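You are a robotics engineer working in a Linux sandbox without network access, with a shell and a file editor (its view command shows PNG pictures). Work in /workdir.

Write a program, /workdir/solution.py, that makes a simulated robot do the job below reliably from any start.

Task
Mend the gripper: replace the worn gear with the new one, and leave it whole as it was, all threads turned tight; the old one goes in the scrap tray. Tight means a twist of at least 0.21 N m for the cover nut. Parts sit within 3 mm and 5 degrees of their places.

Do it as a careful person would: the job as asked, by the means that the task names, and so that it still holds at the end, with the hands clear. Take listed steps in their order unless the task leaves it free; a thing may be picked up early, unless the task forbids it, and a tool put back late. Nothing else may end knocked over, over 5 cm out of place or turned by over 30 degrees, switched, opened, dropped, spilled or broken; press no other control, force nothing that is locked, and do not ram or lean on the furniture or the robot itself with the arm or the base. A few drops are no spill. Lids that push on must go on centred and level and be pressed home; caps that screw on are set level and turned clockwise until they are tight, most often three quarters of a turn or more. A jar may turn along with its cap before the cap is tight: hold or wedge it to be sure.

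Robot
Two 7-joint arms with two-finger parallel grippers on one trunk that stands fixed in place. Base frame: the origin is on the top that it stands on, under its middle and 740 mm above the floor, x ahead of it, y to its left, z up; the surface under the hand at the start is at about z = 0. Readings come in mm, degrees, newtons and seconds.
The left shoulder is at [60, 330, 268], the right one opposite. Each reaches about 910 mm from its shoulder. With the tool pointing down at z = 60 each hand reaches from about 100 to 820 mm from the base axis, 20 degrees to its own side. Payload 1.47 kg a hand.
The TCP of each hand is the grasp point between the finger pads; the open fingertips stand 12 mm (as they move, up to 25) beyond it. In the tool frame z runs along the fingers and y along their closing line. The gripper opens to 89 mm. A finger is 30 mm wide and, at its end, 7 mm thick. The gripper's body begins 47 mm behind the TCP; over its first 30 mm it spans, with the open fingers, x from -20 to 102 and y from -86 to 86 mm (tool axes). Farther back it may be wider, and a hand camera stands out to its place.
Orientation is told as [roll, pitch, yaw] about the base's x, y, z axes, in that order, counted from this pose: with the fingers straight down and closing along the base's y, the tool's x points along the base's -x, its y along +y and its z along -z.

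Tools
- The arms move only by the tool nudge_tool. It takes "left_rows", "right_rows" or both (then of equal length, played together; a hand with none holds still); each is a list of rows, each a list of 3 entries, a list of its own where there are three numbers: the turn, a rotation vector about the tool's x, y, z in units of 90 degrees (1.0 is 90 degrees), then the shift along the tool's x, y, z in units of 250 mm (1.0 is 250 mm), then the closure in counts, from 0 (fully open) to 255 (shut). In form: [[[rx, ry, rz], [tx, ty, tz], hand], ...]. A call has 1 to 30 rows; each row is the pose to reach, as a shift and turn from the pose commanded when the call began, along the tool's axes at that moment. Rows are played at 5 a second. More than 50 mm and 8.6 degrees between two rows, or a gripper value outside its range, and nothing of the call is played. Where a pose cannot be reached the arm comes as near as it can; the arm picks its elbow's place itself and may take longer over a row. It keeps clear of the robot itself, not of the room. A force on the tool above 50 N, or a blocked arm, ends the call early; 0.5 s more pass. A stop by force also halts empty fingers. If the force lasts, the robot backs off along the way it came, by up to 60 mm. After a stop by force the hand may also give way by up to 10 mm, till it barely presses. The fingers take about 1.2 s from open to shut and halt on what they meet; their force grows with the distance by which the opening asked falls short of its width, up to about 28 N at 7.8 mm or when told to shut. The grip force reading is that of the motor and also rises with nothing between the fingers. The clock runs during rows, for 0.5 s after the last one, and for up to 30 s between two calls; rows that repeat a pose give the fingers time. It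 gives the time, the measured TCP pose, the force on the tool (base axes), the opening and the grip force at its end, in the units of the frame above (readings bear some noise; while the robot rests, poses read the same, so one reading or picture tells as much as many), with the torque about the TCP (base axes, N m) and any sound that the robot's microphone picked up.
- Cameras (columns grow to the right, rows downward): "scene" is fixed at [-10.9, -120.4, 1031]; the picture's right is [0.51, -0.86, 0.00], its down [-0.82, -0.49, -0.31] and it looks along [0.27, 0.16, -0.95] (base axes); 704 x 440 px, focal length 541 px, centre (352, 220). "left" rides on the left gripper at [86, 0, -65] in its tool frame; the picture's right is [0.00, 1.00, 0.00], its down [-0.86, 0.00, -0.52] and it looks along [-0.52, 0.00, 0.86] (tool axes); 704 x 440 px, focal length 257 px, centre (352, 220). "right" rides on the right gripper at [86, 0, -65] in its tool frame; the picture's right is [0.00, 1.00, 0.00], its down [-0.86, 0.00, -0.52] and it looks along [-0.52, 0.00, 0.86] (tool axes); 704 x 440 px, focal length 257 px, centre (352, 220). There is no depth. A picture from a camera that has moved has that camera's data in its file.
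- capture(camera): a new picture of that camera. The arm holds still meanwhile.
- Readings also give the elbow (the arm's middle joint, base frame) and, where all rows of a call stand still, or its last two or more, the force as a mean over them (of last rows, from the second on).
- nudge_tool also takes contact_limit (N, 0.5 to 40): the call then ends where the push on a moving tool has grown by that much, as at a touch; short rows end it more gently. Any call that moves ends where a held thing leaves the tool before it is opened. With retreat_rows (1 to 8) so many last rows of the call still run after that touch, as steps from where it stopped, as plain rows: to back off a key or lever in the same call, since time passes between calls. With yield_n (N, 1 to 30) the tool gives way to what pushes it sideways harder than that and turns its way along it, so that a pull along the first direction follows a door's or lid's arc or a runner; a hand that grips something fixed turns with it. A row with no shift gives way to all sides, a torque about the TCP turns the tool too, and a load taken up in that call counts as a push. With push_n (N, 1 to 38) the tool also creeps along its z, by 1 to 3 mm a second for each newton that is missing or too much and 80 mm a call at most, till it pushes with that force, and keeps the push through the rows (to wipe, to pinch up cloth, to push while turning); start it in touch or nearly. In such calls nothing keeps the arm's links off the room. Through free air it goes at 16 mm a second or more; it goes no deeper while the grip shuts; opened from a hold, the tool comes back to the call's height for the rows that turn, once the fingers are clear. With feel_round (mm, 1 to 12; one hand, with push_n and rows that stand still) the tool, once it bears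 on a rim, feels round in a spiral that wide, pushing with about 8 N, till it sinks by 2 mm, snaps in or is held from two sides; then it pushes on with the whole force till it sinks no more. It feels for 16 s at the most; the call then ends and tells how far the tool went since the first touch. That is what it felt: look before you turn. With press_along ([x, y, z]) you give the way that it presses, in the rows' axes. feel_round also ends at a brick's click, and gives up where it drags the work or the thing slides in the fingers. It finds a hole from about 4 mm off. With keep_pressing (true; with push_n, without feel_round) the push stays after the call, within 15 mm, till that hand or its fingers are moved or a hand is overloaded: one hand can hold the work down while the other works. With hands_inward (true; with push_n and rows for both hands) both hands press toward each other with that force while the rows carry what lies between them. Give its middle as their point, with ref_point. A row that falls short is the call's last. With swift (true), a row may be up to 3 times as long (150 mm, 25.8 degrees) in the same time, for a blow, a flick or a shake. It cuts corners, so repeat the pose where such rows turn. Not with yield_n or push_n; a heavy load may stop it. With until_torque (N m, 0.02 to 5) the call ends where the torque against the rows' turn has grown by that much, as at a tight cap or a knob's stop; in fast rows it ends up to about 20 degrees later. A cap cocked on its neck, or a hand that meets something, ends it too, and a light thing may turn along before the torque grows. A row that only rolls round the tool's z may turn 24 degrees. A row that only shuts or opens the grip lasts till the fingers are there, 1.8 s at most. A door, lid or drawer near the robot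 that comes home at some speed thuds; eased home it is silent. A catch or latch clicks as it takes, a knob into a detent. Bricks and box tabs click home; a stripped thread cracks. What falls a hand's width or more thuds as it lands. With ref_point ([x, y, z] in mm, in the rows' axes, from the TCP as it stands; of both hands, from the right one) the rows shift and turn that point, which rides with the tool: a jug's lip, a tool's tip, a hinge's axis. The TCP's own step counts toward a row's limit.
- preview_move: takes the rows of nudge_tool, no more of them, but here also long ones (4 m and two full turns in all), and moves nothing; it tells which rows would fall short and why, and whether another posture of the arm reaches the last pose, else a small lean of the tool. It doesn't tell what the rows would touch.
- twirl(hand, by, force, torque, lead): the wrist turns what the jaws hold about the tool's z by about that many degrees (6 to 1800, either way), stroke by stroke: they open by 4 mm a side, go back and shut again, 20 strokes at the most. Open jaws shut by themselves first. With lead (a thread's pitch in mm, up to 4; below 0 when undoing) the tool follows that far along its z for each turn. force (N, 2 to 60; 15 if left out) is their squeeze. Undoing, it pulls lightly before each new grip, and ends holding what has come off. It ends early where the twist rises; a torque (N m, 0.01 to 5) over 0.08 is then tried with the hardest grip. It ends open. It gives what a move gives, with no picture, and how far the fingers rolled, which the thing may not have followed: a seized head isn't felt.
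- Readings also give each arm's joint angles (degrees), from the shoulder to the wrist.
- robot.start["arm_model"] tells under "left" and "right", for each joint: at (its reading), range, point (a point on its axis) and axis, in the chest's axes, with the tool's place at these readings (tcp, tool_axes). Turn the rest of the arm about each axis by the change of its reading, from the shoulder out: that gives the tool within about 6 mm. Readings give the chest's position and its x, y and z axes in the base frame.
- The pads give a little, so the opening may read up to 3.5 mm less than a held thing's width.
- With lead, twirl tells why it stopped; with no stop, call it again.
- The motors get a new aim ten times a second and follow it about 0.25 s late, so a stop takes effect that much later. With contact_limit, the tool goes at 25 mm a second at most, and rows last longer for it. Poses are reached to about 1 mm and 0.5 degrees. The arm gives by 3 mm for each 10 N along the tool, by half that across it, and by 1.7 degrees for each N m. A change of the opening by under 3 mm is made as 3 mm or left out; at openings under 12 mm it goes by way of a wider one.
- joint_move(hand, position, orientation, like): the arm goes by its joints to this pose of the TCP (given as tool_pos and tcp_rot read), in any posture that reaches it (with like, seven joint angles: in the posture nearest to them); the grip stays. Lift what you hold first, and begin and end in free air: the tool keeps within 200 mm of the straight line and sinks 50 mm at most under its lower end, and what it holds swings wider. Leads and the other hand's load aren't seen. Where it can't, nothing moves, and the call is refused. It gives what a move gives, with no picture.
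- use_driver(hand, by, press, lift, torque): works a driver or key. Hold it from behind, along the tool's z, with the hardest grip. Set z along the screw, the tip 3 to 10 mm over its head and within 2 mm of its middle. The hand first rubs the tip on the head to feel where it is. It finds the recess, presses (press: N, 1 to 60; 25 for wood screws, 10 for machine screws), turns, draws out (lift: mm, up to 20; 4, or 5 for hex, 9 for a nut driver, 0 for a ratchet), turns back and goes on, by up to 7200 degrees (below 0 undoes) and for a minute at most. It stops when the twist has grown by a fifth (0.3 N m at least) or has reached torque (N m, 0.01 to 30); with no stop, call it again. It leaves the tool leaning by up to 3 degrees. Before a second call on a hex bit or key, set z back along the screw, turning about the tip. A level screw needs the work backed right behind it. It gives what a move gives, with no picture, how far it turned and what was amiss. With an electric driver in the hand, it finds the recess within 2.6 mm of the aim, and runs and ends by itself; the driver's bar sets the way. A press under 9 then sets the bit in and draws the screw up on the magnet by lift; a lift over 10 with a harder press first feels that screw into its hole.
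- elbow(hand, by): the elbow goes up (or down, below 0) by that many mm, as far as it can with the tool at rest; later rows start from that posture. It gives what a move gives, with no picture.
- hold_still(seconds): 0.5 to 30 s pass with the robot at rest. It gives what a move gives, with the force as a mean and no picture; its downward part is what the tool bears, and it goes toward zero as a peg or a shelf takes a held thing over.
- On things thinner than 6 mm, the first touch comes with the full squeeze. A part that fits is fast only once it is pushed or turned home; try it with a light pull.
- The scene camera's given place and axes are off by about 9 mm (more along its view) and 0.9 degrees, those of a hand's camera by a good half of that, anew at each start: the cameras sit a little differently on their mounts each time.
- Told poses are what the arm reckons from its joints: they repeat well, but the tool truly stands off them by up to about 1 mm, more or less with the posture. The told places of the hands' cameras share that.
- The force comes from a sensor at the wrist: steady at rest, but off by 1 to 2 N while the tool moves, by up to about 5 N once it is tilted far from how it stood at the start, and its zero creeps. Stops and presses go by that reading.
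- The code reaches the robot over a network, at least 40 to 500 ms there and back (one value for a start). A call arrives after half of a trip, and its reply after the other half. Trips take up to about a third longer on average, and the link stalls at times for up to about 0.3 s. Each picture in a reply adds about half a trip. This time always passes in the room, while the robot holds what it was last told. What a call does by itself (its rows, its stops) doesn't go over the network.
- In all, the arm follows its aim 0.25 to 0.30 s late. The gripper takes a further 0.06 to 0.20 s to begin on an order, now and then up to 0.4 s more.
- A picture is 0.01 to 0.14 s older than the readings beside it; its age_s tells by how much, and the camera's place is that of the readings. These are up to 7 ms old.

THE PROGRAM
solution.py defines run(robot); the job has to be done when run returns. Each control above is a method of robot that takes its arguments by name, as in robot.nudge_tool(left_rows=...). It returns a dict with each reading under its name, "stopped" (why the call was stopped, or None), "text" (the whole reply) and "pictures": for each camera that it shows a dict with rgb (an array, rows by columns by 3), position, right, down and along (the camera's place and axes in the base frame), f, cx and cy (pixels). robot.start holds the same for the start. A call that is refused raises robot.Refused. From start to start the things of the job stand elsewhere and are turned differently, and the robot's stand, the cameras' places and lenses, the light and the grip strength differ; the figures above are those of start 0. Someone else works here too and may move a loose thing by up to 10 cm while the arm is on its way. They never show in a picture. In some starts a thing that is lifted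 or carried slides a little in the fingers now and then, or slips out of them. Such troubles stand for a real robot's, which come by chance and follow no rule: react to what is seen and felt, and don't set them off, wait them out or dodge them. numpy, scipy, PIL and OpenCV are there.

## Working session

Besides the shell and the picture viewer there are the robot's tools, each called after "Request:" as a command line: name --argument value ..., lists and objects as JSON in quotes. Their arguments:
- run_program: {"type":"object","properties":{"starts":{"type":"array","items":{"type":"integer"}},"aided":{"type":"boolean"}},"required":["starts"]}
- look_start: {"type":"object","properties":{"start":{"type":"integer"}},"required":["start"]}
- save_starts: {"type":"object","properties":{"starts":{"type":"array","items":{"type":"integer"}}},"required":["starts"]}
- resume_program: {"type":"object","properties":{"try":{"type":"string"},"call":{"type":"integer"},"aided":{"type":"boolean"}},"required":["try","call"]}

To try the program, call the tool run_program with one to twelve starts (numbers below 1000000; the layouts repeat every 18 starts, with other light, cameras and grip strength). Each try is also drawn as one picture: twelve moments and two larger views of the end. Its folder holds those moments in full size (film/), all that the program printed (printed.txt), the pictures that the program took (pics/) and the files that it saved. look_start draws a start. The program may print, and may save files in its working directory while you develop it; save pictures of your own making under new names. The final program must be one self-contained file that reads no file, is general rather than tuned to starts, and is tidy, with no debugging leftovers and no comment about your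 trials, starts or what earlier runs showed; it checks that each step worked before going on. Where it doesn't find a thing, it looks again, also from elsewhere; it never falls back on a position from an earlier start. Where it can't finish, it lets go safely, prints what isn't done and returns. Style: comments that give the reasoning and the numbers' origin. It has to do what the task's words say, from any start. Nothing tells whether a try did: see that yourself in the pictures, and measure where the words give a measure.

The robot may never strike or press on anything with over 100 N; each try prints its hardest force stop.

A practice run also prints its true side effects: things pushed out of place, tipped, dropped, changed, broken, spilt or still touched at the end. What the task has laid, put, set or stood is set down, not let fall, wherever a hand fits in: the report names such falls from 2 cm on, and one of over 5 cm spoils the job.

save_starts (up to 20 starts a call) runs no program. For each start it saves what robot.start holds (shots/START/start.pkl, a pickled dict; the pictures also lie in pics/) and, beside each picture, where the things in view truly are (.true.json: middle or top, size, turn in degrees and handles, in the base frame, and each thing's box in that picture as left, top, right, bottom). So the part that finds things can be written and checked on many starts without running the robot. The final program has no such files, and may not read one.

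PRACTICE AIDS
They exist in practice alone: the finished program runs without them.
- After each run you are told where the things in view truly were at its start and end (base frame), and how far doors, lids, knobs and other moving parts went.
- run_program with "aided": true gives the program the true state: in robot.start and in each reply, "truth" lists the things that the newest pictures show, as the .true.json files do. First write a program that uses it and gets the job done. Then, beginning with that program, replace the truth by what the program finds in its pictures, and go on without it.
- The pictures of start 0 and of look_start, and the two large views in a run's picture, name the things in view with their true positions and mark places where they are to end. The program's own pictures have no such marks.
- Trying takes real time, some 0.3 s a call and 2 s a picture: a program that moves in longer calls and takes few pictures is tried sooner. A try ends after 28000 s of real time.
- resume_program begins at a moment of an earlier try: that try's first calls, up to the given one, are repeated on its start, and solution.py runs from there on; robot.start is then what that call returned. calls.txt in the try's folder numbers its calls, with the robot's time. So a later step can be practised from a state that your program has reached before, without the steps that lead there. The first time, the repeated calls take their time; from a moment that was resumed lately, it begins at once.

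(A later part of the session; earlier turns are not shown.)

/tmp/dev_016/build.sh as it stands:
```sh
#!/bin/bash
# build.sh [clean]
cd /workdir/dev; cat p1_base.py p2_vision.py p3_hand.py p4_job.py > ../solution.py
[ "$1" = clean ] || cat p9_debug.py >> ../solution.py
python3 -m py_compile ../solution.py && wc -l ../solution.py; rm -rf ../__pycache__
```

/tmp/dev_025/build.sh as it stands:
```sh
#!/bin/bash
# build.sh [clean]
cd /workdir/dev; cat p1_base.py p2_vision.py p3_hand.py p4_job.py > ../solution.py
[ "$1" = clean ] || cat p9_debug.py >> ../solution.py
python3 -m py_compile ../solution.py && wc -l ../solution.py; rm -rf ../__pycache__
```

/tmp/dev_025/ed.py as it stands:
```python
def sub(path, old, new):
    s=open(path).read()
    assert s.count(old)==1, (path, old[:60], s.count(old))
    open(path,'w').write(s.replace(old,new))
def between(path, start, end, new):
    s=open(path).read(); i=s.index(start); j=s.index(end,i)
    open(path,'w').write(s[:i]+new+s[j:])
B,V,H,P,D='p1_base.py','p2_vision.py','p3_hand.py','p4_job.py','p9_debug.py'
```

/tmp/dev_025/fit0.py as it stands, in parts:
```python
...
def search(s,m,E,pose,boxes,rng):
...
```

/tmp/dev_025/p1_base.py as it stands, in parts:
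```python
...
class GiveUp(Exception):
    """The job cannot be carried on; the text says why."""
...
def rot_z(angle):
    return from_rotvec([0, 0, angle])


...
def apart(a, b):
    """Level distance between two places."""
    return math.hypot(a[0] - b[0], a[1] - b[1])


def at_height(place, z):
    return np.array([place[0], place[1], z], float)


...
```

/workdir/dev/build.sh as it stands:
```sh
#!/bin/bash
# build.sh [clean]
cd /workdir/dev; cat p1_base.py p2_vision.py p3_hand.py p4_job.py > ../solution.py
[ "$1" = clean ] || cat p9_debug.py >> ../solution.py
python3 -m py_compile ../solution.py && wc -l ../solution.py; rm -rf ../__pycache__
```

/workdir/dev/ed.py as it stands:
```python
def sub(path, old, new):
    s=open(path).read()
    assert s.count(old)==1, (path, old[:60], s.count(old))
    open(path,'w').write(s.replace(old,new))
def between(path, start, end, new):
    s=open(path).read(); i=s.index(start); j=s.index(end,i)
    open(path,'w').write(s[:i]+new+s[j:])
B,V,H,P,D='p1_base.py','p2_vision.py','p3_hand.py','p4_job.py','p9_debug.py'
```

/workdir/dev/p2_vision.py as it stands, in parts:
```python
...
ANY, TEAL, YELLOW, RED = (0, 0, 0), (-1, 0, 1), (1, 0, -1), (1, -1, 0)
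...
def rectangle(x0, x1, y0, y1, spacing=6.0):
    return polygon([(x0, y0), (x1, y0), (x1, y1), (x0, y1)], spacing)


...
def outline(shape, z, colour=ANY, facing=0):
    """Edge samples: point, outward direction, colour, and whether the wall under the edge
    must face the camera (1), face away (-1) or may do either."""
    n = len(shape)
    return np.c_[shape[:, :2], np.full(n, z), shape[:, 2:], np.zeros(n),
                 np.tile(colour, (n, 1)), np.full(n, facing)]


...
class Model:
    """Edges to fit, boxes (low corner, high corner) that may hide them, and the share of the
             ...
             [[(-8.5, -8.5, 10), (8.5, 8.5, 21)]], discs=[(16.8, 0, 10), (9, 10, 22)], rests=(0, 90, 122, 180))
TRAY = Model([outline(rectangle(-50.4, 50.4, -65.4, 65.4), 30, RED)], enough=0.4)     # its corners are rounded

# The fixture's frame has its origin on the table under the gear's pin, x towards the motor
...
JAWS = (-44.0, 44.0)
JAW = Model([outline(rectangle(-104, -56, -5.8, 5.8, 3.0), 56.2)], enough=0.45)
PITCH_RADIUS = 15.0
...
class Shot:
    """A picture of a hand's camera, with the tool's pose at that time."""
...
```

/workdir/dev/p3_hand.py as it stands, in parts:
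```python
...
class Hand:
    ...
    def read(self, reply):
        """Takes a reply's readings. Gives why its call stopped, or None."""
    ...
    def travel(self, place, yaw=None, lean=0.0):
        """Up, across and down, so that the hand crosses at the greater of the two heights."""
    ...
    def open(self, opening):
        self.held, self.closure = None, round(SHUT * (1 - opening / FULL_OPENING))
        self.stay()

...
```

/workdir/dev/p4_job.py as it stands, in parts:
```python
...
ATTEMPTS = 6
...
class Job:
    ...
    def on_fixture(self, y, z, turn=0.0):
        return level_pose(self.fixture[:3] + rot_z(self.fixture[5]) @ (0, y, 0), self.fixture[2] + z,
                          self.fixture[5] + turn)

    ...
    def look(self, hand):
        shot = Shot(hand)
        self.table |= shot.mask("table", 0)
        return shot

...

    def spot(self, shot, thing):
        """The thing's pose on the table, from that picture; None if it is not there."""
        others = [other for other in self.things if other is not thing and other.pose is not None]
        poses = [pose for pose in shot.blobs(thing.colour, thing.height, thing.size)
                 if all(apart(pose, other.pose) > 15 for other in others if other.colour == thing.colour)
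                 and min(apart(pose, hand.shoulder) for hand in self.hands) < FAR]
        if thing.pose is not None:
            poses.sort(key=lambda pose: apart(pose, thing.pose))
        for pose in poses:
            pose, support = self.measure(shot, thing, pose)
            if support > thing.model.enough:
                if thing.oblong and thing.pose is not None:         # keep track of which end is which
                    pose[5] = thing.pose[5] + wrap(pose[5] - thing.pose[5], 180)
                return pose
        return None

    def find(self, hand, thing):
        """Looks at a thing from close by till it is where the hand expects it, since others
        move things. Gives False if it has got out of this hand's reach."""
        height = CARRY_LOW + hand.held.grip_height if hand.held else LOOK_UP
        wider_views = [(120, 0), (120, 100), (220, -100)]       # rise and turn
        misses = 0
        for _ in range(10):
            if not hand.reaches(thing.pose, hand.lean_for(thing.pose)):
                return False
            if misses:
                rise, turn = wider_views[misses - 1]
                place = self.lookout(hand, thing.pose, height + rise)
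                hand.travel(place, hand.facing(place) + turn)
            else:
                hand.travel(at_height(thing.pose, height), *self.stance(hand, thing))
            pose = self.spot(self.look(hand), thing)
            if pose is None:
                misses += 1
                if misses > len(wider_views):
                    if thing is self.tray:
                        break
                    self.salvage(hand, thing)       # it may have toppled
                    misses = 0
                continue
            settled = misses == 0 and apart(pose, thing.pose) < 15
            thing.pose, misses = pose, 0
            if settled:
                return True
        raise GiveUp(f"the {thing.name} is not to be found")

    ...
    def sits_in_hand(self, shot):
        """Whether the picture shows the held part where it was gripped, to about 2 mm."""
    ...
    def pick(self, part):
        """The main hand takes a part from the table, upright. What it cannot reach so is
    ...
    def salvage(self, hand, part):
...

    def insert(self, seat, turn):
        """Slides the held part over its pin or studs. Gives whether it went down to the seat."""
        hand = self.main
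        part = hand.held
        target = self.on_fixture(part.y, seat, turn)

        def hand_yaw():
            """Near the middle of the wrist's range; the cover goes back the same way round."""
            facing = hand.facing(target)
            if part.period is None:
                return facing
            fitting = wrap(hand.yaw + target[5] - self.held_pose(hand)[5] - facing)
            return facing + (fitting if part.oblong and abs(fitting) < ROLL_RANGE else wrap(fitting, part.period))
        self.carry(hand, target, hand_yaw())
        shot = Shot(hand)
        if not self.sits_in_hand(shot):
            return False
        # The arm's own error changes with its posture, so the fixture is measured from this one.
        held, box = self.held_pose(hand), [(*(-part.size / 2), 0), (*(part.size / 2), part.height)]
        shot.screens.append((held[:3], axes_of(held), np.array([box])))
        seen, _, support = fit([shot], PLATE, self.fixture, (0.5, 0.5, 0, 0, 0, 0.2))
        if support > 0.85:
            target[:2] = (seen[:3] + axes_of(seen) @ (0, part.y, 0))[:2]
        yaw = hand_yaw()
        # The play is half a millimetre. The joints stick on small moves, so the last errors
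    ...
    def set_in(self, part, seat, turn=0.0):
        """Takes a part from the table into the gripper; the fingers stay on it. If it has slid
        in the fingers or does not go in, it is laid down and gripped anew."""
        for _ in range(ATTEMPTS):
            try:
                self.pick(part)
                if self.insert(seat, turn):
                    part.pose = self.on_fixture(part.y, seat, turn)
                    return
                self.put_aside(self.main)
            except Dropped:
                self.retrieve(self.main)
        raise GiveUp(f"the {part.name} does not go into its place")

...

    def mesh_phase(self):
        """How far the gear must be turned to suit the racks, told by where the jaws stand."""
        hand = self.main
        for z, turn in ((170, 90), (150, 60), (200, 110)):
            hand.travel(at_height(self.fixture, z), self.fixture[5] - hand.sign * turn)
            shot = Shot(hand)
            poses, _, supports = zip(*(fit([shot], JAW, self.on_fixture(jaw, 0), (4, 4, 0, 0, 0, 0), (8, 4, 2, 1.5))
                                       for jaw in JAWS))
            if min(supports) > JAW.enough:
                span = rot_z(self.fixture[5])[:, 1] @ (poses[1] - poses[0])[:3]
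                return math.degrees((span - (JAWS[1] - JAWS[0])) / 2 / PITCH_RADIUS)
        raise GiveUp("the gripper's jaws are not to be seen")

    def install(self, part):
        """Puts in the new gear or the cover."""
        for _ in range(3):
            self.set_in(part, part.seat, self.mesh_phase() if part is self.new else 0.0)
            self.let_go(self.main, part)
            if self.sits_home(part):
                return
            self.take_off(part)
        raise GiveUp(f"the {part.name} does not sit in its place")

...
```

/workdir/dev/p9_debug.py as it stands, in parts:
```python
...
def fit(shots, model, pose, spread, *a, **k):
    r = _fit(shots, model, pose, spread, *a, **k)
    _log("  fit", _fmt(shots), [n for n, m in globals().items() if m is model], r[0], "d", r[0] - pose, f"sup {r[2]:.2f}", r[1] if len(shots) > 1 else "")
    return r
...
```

```bash
cd /workdir/dev; cat > /tmp/e.py <<'EOF'
exec(open('ed.py').read())
between(P,'    def mesh_phase(self):','    def install(self, part):','''    def mesh_phase(self):
        """How far the gear must be turned to suit the racks, told by where the jaws stand."""
        hand, sightings = self.main, []
        for z, turn in ((170, 90), (150, 60), (200, 110)):
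            hand.travel(at_height(self.fixture, z), self.fixture[5] - hand.sign * turn)
            shot = Shot(hand)
            poses, _, supports = zip(*(fit([shot], JAW, self.on_fixture(jaw, 0), (4, 4, 0, 0, 0, 0), (8, 4, 2, 1.5))
                                       for jaw in JAWS))
            sightings.append((min(supports), rot_z(self.fixture[5])[:, 1] @ (poses[1] - poses[0])[:3]))
            if min(supports) > JAW.enough:
                break
        support, span = max(sightings)
        if support < FAINT:
            raise GiveUp("the gripper's jaws are not to be seen")
        return math.degrees((span - (JAWS[1] - JAWS[0])) / 2 / PITCH_RADIUS)

''')
sub(V,"56.2)], enough=0.45)","56.2)], enough=0.7)")
sub(V,'''TRAY = Model([outline(rectangle(-50.4, 50.4, -65.4, 65.4), 30, RED)], enough=0.4)     # its corners are rounded
''','''# Its corners are rounded, but nothing else is red and of that size.
TRAY = Model([outline(rectangle(-50.4, 50.4, -65.4, 65.4), 30, RED)], enough=0.25)
FAINT = 0.35        # the share of edges that will do where the thing is known to be there
''')
sub(P,'''    def spot(self, shot, thing):
''','''    def spot(self, shot, thing, sure=False):
''')
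sub(P,"            if support > thing.model.enough:\n                if thing.oblong","            if support > thing.model.enough or sure and support > FAINT and apart(pose, thing.pose) < 15:\n                if thing.oblong")
sub(P,"        misses = 0\n        for _ in range(10):","        misses, sure = 0, False\n        for _ in range(10):")
sub(P,"            pose = self.spot(self.look(hand), thing)\n","            pose = self.spot(self.look(hand), thing, sure)\n")
sub(P,'''                    self.salvage(hand, thing)       # it may have toppled
                    misses = 0
''','''                    self.salvage(hand, thing)       # it may have toppled, or the light is poor
                    misses, sure = 0, True
''')
sub(P,'''    def insert(self, seat, turn):
        """Slides the held part over its pin or studs. Gives whether it went down to the seat."""
''','''    def insert(self, seat, turn, wary):
        """Slides the held part over its pin or studs; if wary, only when the picture shows it
        well gripped. Gives whether it went down to the seat."""
''')
sub(P,"        if not self.sits_in_hand(shot):\n","        if not self.sits_in_hand(shot) and wary:\n")
sub(P,'''        in the fingers or does not go in, it is laid down and gripped anew."""
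        for _ in range(ATTEMPTS):
            try:
                self.pick(part)
                if self.insert(seat, turn):
''','''        in the fingers or does not go in, it is laid down and gripped anew. Where three fresh
        grips look amiss, the light is more likely at fault: then touch has to decide."""
        for attempt in range(ATTEMPTS):
            try:
                self.pick(part)
                if self.insert(seat, turn, wary=attempt < 3):
''')
EOF
python3 /tmp/e.py; ./build.sh; awk 'length>120{print FILENAME": "FNR": "length}' p[1-4]*.py; cd ..; python3 - <<'EOF'
import re,glob,numpy as np
for f in sorted(glob.glob('runs/0[23][23569]_start*/log.txt')):
    L=open(f).read().split('\n')
    for i,l in enumerate(L):
        m=re.search(r'> spot \(shot(\d+),(.*)\)',l)
        if m and int(m.group(1))>14:
            j=i+1; sup=[]
            while ' fit ' in L[j] and 'shot'+m.group(1)+')' in L[j]:
                sup.append(re.search(r"\] \[(.*?)\] d.*sup ([\d.]+)",L[j]).groups()); j+=1
            if '< spot' not in L[j]:
                nxt=next((x for x in L[j:] if '< spot' in x),'')
                print(f.split('/')[1],m.group(1),m.group(2),[(np.array(a.split(),float)[:2].round().tolist(),b) for a,b in sup][:2],'->',re.sub(r' +',' ',nxt)[:46])
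EOF
```

```text
1458 ../solution.py
022_start26 80 scrap tray [([230.0, -263.0], '0.14')] ->  83 516.7 < spot [ 235.22 -260.06 0. 0. 0. 180
022_start26 100 new gear [] ->  103 548.6 < spot [271.78 245.18 0. 0. 0. 159.
025_start38 131 scrap tray [([234.0, -268.0], '0.32')] ->  134 626.5 < spot [ 234.96 -260.02 0. 0. 0. -0
029_start56 91 scrap tray [([234.0, -266.0], '0.40')] ->  94 555.6 < spot [ 234.34 -259.41 0. 0. 0. -0.
033_start71 92 scrap tray [([235.0, -266.0], '0.31')] ->  95 562.0 < spot [ 234.61 -259.96 0. 0. 0. -0.
033_start73 167 worn gear [] ->  170 705.8 < spot [ 563.61 -369.59 0. 0. 0. 91
033_start75 95 scrap tray [([231.0, -259.0], '0.34')] ->  98 581.9 < spot [ 233.62 -259.95 0. 0. 0. -0.
033_start75 115 new gear [([303.0, 256.0], '0.45')] ->  118 618.0 < spot [303.6 256.31 0. 0. 0. 121.3
```

```bash
cd /workdir && ls && ls dev && wc -l solution.py dev/p*.py && cat dev/build.sh
```

```text
dev
pics
runs
shots
solution.py
start0
audit.py
build.sh
drops.py
ed.py
exp_drop.py
exp_edge.py
exp_tumble.py
fit0.py
kin.py
last.sh
lg.sh
lib0.py
mont.py
off.py
offjob.py
old.py
p1_base.py
p2_vision.py
p3_hand.py
p4_job.py
p9_debug.py
sum.py
  1458 solution.py
    93 dev/p1_base.py
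   339 dev/p2_vision.py
   153 dev/p3_hand.py
   797 dev/p4_job.py
    76 dev/p9_debug.py
  2916 total
#!/bin/bash
# build.sh [clean]
cd /workdir/dev; cat p1_base.py p2_vision.py p3_hand.py p4_job.py > ../solution.py
[ "$1" = clean ] || cat p9_debug.py >> ../solution.py
python3 -m py_compile ../solution.py && wc -l ../solution.py; rm -rf ../__pycache__
```

```bash
cd /workdir && cat dev/p1_base.py
```

```text
"""Mend the rack gripper: nuts off, cover off, worn gear into the scrap tray, new gear
into mesh, cover on, nuts tight.

All places come from the hand cameras: a thing is spotted by its colour, then a wire model
of it is fitted to the edges in the picture. The same fit calibrates each camera's mount.
Lengths are in mm and angles in degrees. The parts' sizes and colours were measured in
calibrated hand-camera pictures.
"""
import itertools
import math
from contextlib import suppress
from copy import copy
from functools import partial

import cv2
import numpy as np
from scipy.signal import fftconvolve
from scipy.spatial.transform import Rotation


class GiveUp(Exception):
    """The job cannot be carried on; the text says why."""


class Dropped(Exception):
    """The held part has left the fingers."""


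# ---------------------------------------------------------------------------- geometry

def from_rotvec(degrees):
    return Rotation.from_rotvec(degrees, degrees=True).as_matrix()


def to_rotvec(matrix):
    return Rotation.from_matrix(matrix).as_rotvec(degrees=True)


def rot_z(angle):
    return from_rotvec([0, 0, angle])


def wrap(angle, period=360.0):
    return (angle + period / 2) % period - period / 2


def bearing(vector):
    return math.degrees(math.atan2(vector[1], vector[0]))


def apart(a, b):
    """Level distance between two places."""
    return math.hypot(a[0] - b[0], a[1] - b[1])


def at_height(place, z):
    return np.array([place[0], place[1], z], float)


# A thing's pose is [x, y, z, tilt about x, tilt about y, yaw] of the middle of its foot.

def level_pose(place, z=0.0, yaw=0.0):
    return np.array([place[0], place[1], z, 0, 0, yaw], float)


def axes_of(pose):
    return from_rotvec([pose[3], pose[4], 0]) @ rot_z(pose[5])


def pose_of(place, axes):
    normal = axes[:, 2]
    tilt = np.degrees([-normal[1], normal[0]])          # good for the small tilts of a grip
    return np.r_[place, tilt, bearing(axes[:, 0])]


def tilt_of(pose):
    return math.hypot(pose[3], pose[4])


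DOWN = np.diag([-1.0, 1.0, -1.0])       # the tool's axes at roll = pitch = yaw = 0
UP = np.array([0.0, 0.0, 1.0])
FULL_OPENING = 88.8


def tool_axes(yaw, lean=0.0):
    """The tool's axes at that yaw, leaning about the fingers' closing line."""
    return rot_z(yaw) @ DOWN @ from_rotvec([0, -lean, 0])


def tip_reach(opening):
    """How far the fingertips stand beyond the TCP; measured by touching the table."""
    return float(np.interp(opening, [0, 19, 33, 54, 70, 89], [25, 25, 24.5, 21.9, 18.5, 12.1]))
```

```bash
cd /workdir && cat dev/p2_vision.py
```

```text
# ---------------------------------------------------------------------------- wire models

# What sets an edge's inner side off from its outer side, as weights of red, green, blue.
ANY, TEAL, YELLOW, RED = (0, 0, 0), (-1, 0, 1), (1, 0, -1), (1, -1, 0)


def ring(radius, count=24, middle=(0, 0)):
    """A shape is an array of points on its rim, each with the outward direction."""
    angles = np.arange(count) * 2 * np.pi / count
    outward = np.c_[np.cos(angles), np.sin(angles)]
    return np.c_[middle + radius * outward, outward]


def polygon(corners, spacing):
    """The shape with these corners, given counter-clockwise."""
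    rows = []
    for a, b in zip(np.array(corners, float), np.roll(corners, -1, axis=0)):
        length = np.linalg.norm(b - a)
        count = max(1, round(length / spacing))
        rows += [[*(a + (b - a) * (k + 0.5) / count), (b - a)[1] / length, (a - b)[0] / length]
                 for k in range(count)]
    return np.array(rows)


def rectangle(x0, x1, y0, y1, spacing=6.0):
    return polygon([(x0, y0), (x1, y0), (x1, y1), (x0, y1)], spacing)


def toothed_wheel():
    """Twelve teeth of module 2.5, one of them along x."""
    flank = [(11.7, 2.0), (14.8, 1.8), (17.4, 0.7)]
    tooth = [(r, -half) for r, half in flank] + flank[::-1]
    return polygon([rot_z(30 * k)[:2, :2] @ point for k in range(12) for point in tooth], 3.0)


def outline(shape, z, colour=ANY, facing=0):
    """Edge samples: point, outward direction, colour, and whether the wall under the edge
    must face the camera (1), face away (-1) or may do either."""
    n = len(shape)
    return np.c_[shape[:, :2], np.full(n, z), shape[:, 2:], np.zeros(n),
                 np.tile(colour, (n, 1)), np.full(n, facing)]


def silhouette(shape, foot, top, colour):
    """A slab ends at its foot on the camera's side and at its top on the far side."""
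    return np.vstack([outline(shape, foot, colour, 1), outline(shape, top, colour, -1)])


class Model:
    """Edges to fit, boxes (low corner, high corner) that may hide them, and the share of the
    edges that is enough for a find. A part that can tumble also has its body as discs (radius,
    foot, top), the widest first, and the tilts at which that body comes to rest on a table."""

    def __init__(self, edges, boxes=(), enough=0.55, discs=(), rests=()):
        self.edges = np.vstack(edges)
        self.boxes = np.array(boxes, float).reshape(-1, 2, 3)
        self.enough, self.discs, self.rests = enough, discs, rests

    def joined(self, other, offset):
        edges = other.edges + np.r_[offset, np.zeros(7)]
        return Model([self.edges, edges], [*self.boxes, *(other.boxes + offset)])


# The parts' walls mirror what is near them, so only the edges of their top faces are used.
# An overturned nut still matches over half of these, an upright one 0.8 or more.
NUT = Model([outline(ring(13.8, 32), 15.8, YELLOW), outline(ring(3.6, 8), 16)], enough=0.68,
            discs=[(13.8, 5, 16), (7.5, 0, 5)], rests=(0, 41, 90, 180))
COVER = Model([outline(rectangle(-38, 38, -73, 73), 5, TEAL), outline(ring(18), 21)],
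              [[(-17, -17, 5), (17, 17, 20)]])
GEAR = Model([outline(toothed_wheel(), 10), outline(ring(9), 22), outline(ring(4.5, 12), 22)],
             [[(-8.5, -8.5, 10), (8.5, 8.5, 21)]], discs=[(16.8, 0, 10), (9, 10, 22)], rests=(0, 90, 122, 180))
# Its corners are rounded, but nothing else is red and of that size.
TRAY = Model([outline(rectangle(-50.4, 50.4, -65.4, 65.4), 30, RED)], enough=0.25)
FAINT = 0.35        # the share of edges that will do where the thing is known to be there

# The fixture's frame has its origin on the table under the gear's pin, x towards the motor
# and y along the two studs.
GEAR_SEAT, PIN_TOP = 39.0, 59.0
COVER_SEAT, NUT_SEAT, THREAD_START, STUD_TOP = 50.0, 55.0, 61.0, 71.0
STUDS = (-62.0, 62.0)
FIXTURE_EXTENT = np.array([(-106, -90), (100, 90)])
FIXTURE_TOP = 76.0
PLATE = Model([silhouette(rectangle(-95, 100, -90, 90), 0, 8, YELLOW)],
              [[(-39, -74, 8), (39, 74, 54)],           # housing
               [(38, -36, 8), (78, 36, 74)],            # motor
               [(76, -42, 8), (90, 42, 78)],            # its bracket
               [(-106, -56, 8), (-38, 56, 55)]])        # jaws and their rail
# The jaws stand here when a gear with a tooth along x meshes with both racks.
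JAWS = (-44.0, 44.0)
JAW = Model([outline(rectangle(-104, -56, -5.8, 5.8, 3.0), 56.2)], enough=0.7)
PITCH_RADIUS = 15.0
WHOLE = PLATE.joined(COVER, (0, 0, COVER_SEAT))
for stud, jaw in zip(STUDS, JAWS):
    WHOLE = WHOLE.joined(NUT, (0, stud, NUT_SEAT)).joined(JAW, (0, jaw, 0))


# ---------------------------------------------------------------------------- pictures

# Top views share one grid: rows run along the base's x, columns along its y.
GRID_CORNER, GRID_STEP, GRID_SHAPE = np.array([-100.0, -900.0]), 2.0, (520, 900)
GRID = GRID_CORNER + GRID_STEP * np.dstack(np.indices(GRID_SHAPE))


def cell_of(place):
    index = np.round((np.asarray(place)[..., :2] - GRID_CORNER) / GRID_STEP).astype(int)
    index = np.clip(index, 0, np.array(GRID_SHAPE) - 1)
    return index[..., 0], index[..., 1]


def tidied(mask, operation, cells):
    return cv2.morphologyEx(np.uint8(mask), operation, np.ones((cells, cells), np.uint8)) > 0


def depth_within(mask):
    """For each grid cell, how far it lies within the mask; below 0 outside it."""
    inside, outside = (cv2.distanceTransform(np.uint8(side), cv2.DIST_L2, 5) for side in (mask, ~mask))
    return (inside - outside) * GRID_STEP


# Colours are told by two tints, log(green / red) and log(green / blue), less those of the
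# table. That takes out shadows and the camera's colour cast. Measured: table within 0.06
# (its glare down to -0.15, -0.07), grey (-0.24, -0.08), teal (0.85, -0.22),
# brass (-0.4, 0.5), brown (-0.7, 0.3), red (-1.4, 0).
COLOURS = {
    "table": lambda a, b: (a > -0.16) & (a < 0.14) & (abs(b) < 0.11),
    "grey": lambda a, b: (a < -0.17) & (a > -0.36) & (b < 0.03) & (b > -0.2),
    "teal": lambda a, b: (a > 0.25) & (b < -0.08),
    "brass": lambda a, b: (a < -0.2) & (a > -1.0) & (b > 0.1),
    "red": lambda a, b: (a < -0.85) & (b < 0.3),
}


def hidden(eye, points, boxes):
    """Which of the points the boxes hide from the eye."""
    rays = (points - eye)[:, None, None] + 1e-9
    cuts = (boxes - eye)[None] / rays
    enter, leave = cuts.min(axis=2).max(axis=2), cuts.max(axis=2).min(axis=2)
    return ((enter < leave) & (enter < 0.995) & (leave > 0)).any(axis=1)


def finger_boxes(opening):
    """Pads, their holders and the links, in the tool's frame, with a millimetre to spare."""
    tip, half = tip_reach(opening), opening / 2
    one = [[(-16, half - 0.5, tip - 25), (16, half + 10, tip + 1)],
           [(-18, half - 0.5, tip - 45), (18, half + 16, tip - 20)],
           [(-20, min(half, 35) - 1, -70), (20, 90, tip - 38)]]
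    return np.concatenate([one, np.multiply(one, (1, -1, 1))])


class Shot:
    """A picture of a hand's camera, with the tool's pose at that time."""

    def __init__(self, hand):
        picture = hand.robot.capture(camera=hand.side)["pictures"][hand.side]
        self.hand, self.p, self.R, self.opening = hand, hand.p, hand.R, hand.opening
        self.f = picture["f"]
        self.centre = np.array([picture["cx"], picture["cy"]]) - 0.5    # pixel 0 is centred on 0.5
        self.rgb = cv2.GaussianBlur(np.float32(picture["rgb"]), (0, 0), 0.6)
        self.screens = [(self.p, self.R, finger_boxes(self.opening))]

    def camera(self, mount=None):
        """Its place and its axes (right, down, along) in the base frame."""
        mount = self.hand.mount if mount is None else mount
        return (self.p + self.R @ (self.hand.camera_place + mount[:3]),
                self.R @ self.hand.camera_axes @ from_rotvec(mount[3:]))

    def project(self, points, mount=None):
        eye, axes = self.camera(mount)
        rays = (points - eye) @ axes
        return self.centre + self.f * rays[..., :2] / np.maximum(rays[..., 2:], 1.0)

    def sample(self, image, points):
        """What an image in this picture's pixels shows at a square of points."""
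        return cv2.remap(image, np.float32(np.clip(self.project(points), -9, 9999)), None, cv2.INTER_LINEAR)

    def mask(self, colour, z):
        """Where that colour lies on the grid, if it lies at height z."""
        log = np.log(cv2.GaussianBlur(self.rgb, (0, 0), 0.8) + 6)
        a, b = log[..., 1] - log[..., 0], log[..., 1] - log[..., 2]
        lit = self.rgb.max(axis=2) > 22             # darker pixels are mostly grain
        if self.hand.table_tint is None:
            green = lit & (a > 0.12) & (a < 0.45) & (b > 0) & (b < 0.3)
            self.hand.table_tint = np.median(a[green]), np.median(b[green])
        found = lit & COLOURS[colour](a - self.hand.table_tint[0], b - self.hand.table_tint[1])
        return self.sample(np.uint8(found), np.dstack([GRID, np.full(GRID_SHAPE, z)])) > 0

    def blobs(self, colour, z, size, slack=0.25):
        """Level poses of the patches of that colour and about that size (width, length)."""
        mask = np.uint8(tidied(self.mask(colour, z), cv2.MORPH_CLOSE, 3))
        poses = []
        for contour in cv2.findContours(mask, cv2.RETR_EXTERNAL, cv2.CHAIN_APPROX_SIMPLE)[0]:
            corners = GRID_CORNER + GRID_STEP * cv2.boxPoints(cv2.minAreaRect(contour))[:, ::-1]
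            sides = sorted(np.diff(corners[:3], axis=0), key=np.linalg.norm)
            if np.all(abs(np.linalg.norm(sides, axis=1) - size) < 5 + slack * np.array(size)):
                poses.append(level_pose(corners.mean(axis=0), 0, bearing(sides[0])))
        return poses

    def circles(self, points, radius):
        """For a level square of points a millimetre apart: how well the edges follow a circle
        round each, up to 1. Directions are squared, so that either side may be the darker."""
        slopes = np.gradient(np.log(self.sample(self.rgb, points) + 20), axis=(0, 1))
        edges = ((slopes[0] + 1j * slopes[1]) ** 2).sum(axis=2)
        span = np.arange(-int(radius) - 2, radius + 2)
        offsets = span[:, None] + 1j * span
        rim = np.exp(-(abs(offsets) - radius) ** 2 - 2j * np.angle(offsets))
        return fftconvolve(edges / (abs(edges) + 0.05 ** 2), rim / abs(rim).sum(), "same").real

    def trace(self, model, pose, mount=None):
        """The model's edges in view: their samples, pixels and outward directions there."""
        axes, eye = axes_of(pose), self.camera(mount)[0]
        edges = model.edges
        points, outward = edges[:, :3] @ axes.T + pose[:3], edges[:, 3:6] @ axes.T
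        pixels = self.project(points, mount)
        along = self.project(points + 0.1 * np.cross(axes[:, 2], outward), mount) - pixels
        across = along[:, ::-1] * (1, -1) / (np.linalg.norm(along, axis=1)[:, None] + 1e-9)
        across *= np.sign(((self.project(points + 0.1 * outward, mount) - pixels) * across).sum(axis=1))[:, None]
        # The gripper's body fills the picture's lowest 25 rows.
        seen = np.all((pixels > 4) & (pixels < 2 * self.centre - (4, 25)), axis=1)
        seen &= edges[:, 9] * ((eye - points) * outward).sum(axis=1) >= 0
        for place, frame, boxes in [(pose[:3], axes, model.boxes), *self.screens]:
            seen &= ~hidden((eye - place) @ frame, (points - place) @ frame, boxes)
        return edges[seen], pixels[seen], across[seen]

    def contrast(self, edges, pixels, across, offsets):
        """The step in colour over one pixel at these offsets across each edge, relative to
        the brightness there, so that edges in the hand's shadow count too."""
        def colours(shift):
            spots = pixels[:, None] + (offsets[:, None] + shift) * across[:, None]
            sideways = across[:, None, ::-1] * (0.7, -0.7)
            return sum(cv2.remap(self.rgb, np.float32(spots + k * sideways), None, cv2.INTER_CUBIC,
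                                 borderMode=cv2.BORDER_REPLICATE) for k in (-1, 0, 1)) / 3
        inner, outer = colours(-0.5), colours(0.5)
        weights = edges[:, None, 6:9]
        step = np.where(weights.any(axis=2), ((inner - outer) * weights).sum(axis=2),
                        np.linalg.norm(inner - outer, axis=2))
        return step / (inner.mean(axis=(1, 2)) + 20)[:, None]

    def match(self, model, pose, mount, reach):
        """For each edge sample in view, the strongest edge within reach (pixels).
        Gives the samples that have one, its pixel and direction, and the number in view."""
        edges, pixels, across = self.trace(model, pose, mount)
        if not len(edges):
            return edges, pixels, across, 0
        offsets = np.arange(-reach - 0.5, reach + 0.6, 0.5)
        score = self.contrast(edges, pixels, across, offsets)
        best, rows = score[:, 1:-1].argmax(axis=1) + 1, np.arange(len(edges))
        before, peak, after = (score[rows, best + k] for k in (-1, 0, 1))
        good = (peak >= before) & (peak >= after) & (peak > 0.05)       # grain stays under 0.04
        offset = offsets[best] + 0.25 * (before - after) / np.minimum(before - 2 * peak + after, -1e-9)
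        return edges[good], (pixels + offset[:, None] * across)[good], across[good], len(edges)


def fit(shots, model, pose, spread, reaches=(3, 2, 1.5), mount_spread=np.zeros(6)):
    """Moves the model onto the pictures' edges, looking for them within ever smaller reaches.
    The spreads say how far the pose and the camera's mount may be off; 0 holds a value fast.
    Gives the pose, the mount and the share of the edges in view that lie within 0.7 pixels."""
    first, spread = np.r_[pose, shots[0].hand.mount], np.r_[spread, mount_spread]
    free = np.flatnonzero(spread)
    values = first.copy()

    def misses(values):
        axes = axes_of(values)
        return np.concatenate([
            ((shot.project(edges[:, :3] @ axes.T + values[:3], values[6:]) - pixels) * across).sum(axis=1)
            for shot, (edges, pixels, across, _) in zip(shots, matches)])

    for reach in reaches:
        matches = [shot.match(model, values[:6], values[6:], reach) for shot in shots]
        miss = misses(values)
        slopes = np.stack([(misses(values + 1e-3 * np.eye(12)[i]) - miss) / 1e-3 for i in free], axis=1)
        # The edges' errors are not independent; together they weigh like errors of one pixel.
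        stiffness, step = spread[free] ** -2.0, np.zeros(len(free))
        for scale in np.geomspace(reach / 2, max(0.3, reach / 12), 6):
            weights = 1 / (1 + ((miss + slopes @ step) / scale) ** 2)       # stray edges fade out
            step = -np.linalg.solve(slopes.T @ (weights[:, None] * slopes) + np.diag(stiffness),
                                    slopes.T @ (weights * miss) + stiffness * (values - first)[free])
        values[free] += step
    in_view = sum(match[3] for match in matches)
    return values[:6], values[6:], np.sum(abs(misses(values)) < 0.7) / max(in_view, 20)


def best_of(shots, model, poses):
    """The pose whose edges show the most contrast: a start for a fit among look-alike edges."""
    def strength(shot, pose):
        edges, pixels, across = shot.trace(model, pose)
        return np.minimum(shot.contrast(edges, pixels, across, np.zeros(1)), 0.3).mean() if len(edges) else 0
    return max(poses, key=lambda pose: sum(strength(shot, pose) for shot in shots))


def fit_top(shots, part, twins):
    """The pose of a fallen part that lies about level, on whatever it has landed; or None.
    Its model is fitted where the pictures agree best on a circle like its round top."""
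    top = part.model.edges[:, 2].max()
    z, x, y = np.mgrid[top:top + FIXTURE_TOP:2.5, -100:101, -100:101]
    points = np.stack([part.pose[0] + x, part.pose[1] + y, z], axis=-1)
    votes = np.array([sum(shot.circles(level, part.width / 2) for shot in shots) for level in points])
    turns = [np.r_[0, 0, 0, tilts, yaw] for tilts in itertools.product(range(-40, 41, 10), repeat=2)
             for yaw in range(0, part.period or 1, 6) if math.hypot(*tilts) < 45]
    best, most = None, 0.55
    for _ in range(6):
        middle = points.reshape(-1, 3)[votes.argmax()]
        votes[np.linalg.norm(points - middle, axis=-1) < 15] = 0
        poses = [np.r_[middle - top * axes_of(turn)[:, 2], turn[3:]] for turn in turns]
        pose, _, support = fit(shots, part.model, best_of(shots, part.model, poses),
                               (4, 4, 4, 10, 10, 8 if part.period else 0), (5, 3, 2, 1.5, 1.5))
        if support > most and all(np.linalg.norm(pose[:3] - twin[:3]) > 12 for twin in twins):
            best, most = pose, support
    # An overturned nut shows the same circle 5 mm lower: it seems sunk into the table.
    return np.r_[best[:2], top, 0, 180, 0] if best is not None and best[2] < -3 else best


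def fit_body(shots, part, allowed):
    """The pose of a part that lies on the table, on the allowed cells, in any way; or None.
    It is the pose whose body covers most of the part's colour and least of the table's."""
    level = 10.0
    gains = [np.float32(shot.mask(part.colour, level) & allowed) - shot.mask("table", level) for shot in shots]
    row, column = np.unravel_index(cv2.blur(sum(gains), (11, 11))[25:-25, 25:-25].argmax(), np.array(GRID_SHAPE) - 50)
    windows = [gain[row:row + 51, column:column + 51] for gain in gains]
    body = np.array([[(*point[:2], z) for point in ring(radius) for z in ends] for radius, *ends in part.model.discs])
    best, most = None, 0.45 * len(shots) * math.pi * (part.radius / GRID_STEP) ** 2
    for tilt, heading in itertools.product(part.model.rests, range(0, 360, 10)):
        pose = np.r_[GRID[row + 25, column + 25], 0, rot_z(heading)[:2, 1] * tilt, 0]
        points = body @ axes_of(pose).T
        pose[:3] -= (*points[0].mean(axis=0)[:2], points[..., 2].min())
        score = 0
        for shot, window in zip(shots, windows):
            eye = shot.camera()[0]
            rays = pose[:3] + points - eye
            shadows = (eye + rays * (level - eye[2]) / rays[..., 2:])[..., :2] - GRID[row + 5, column + 5]
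            stencil = np.zeros((164, 164), np.float32)      # 41 cells, drawn four times as fine
            for shadow in shadows:
                cv2.fillConvexPoly(stencil, cv2.convexHull(np.int32(shadow[:, ::-1] / GRID_STEP * 4 + 2)), 1)
            stencil = cv2.resize(stencil, (41, 41), interpolation=cv2.INTER_AREA)
            score += cv2.matchTemplate(window, stencil, cv2.TM_CCORR)
        if score.max() > most:
            pose[:2] += GRID_STEP * (np.array(np.unravel_index(score.argmax(), score.shape)) - 5)
            best, most = pose, score.max()
    return best
```

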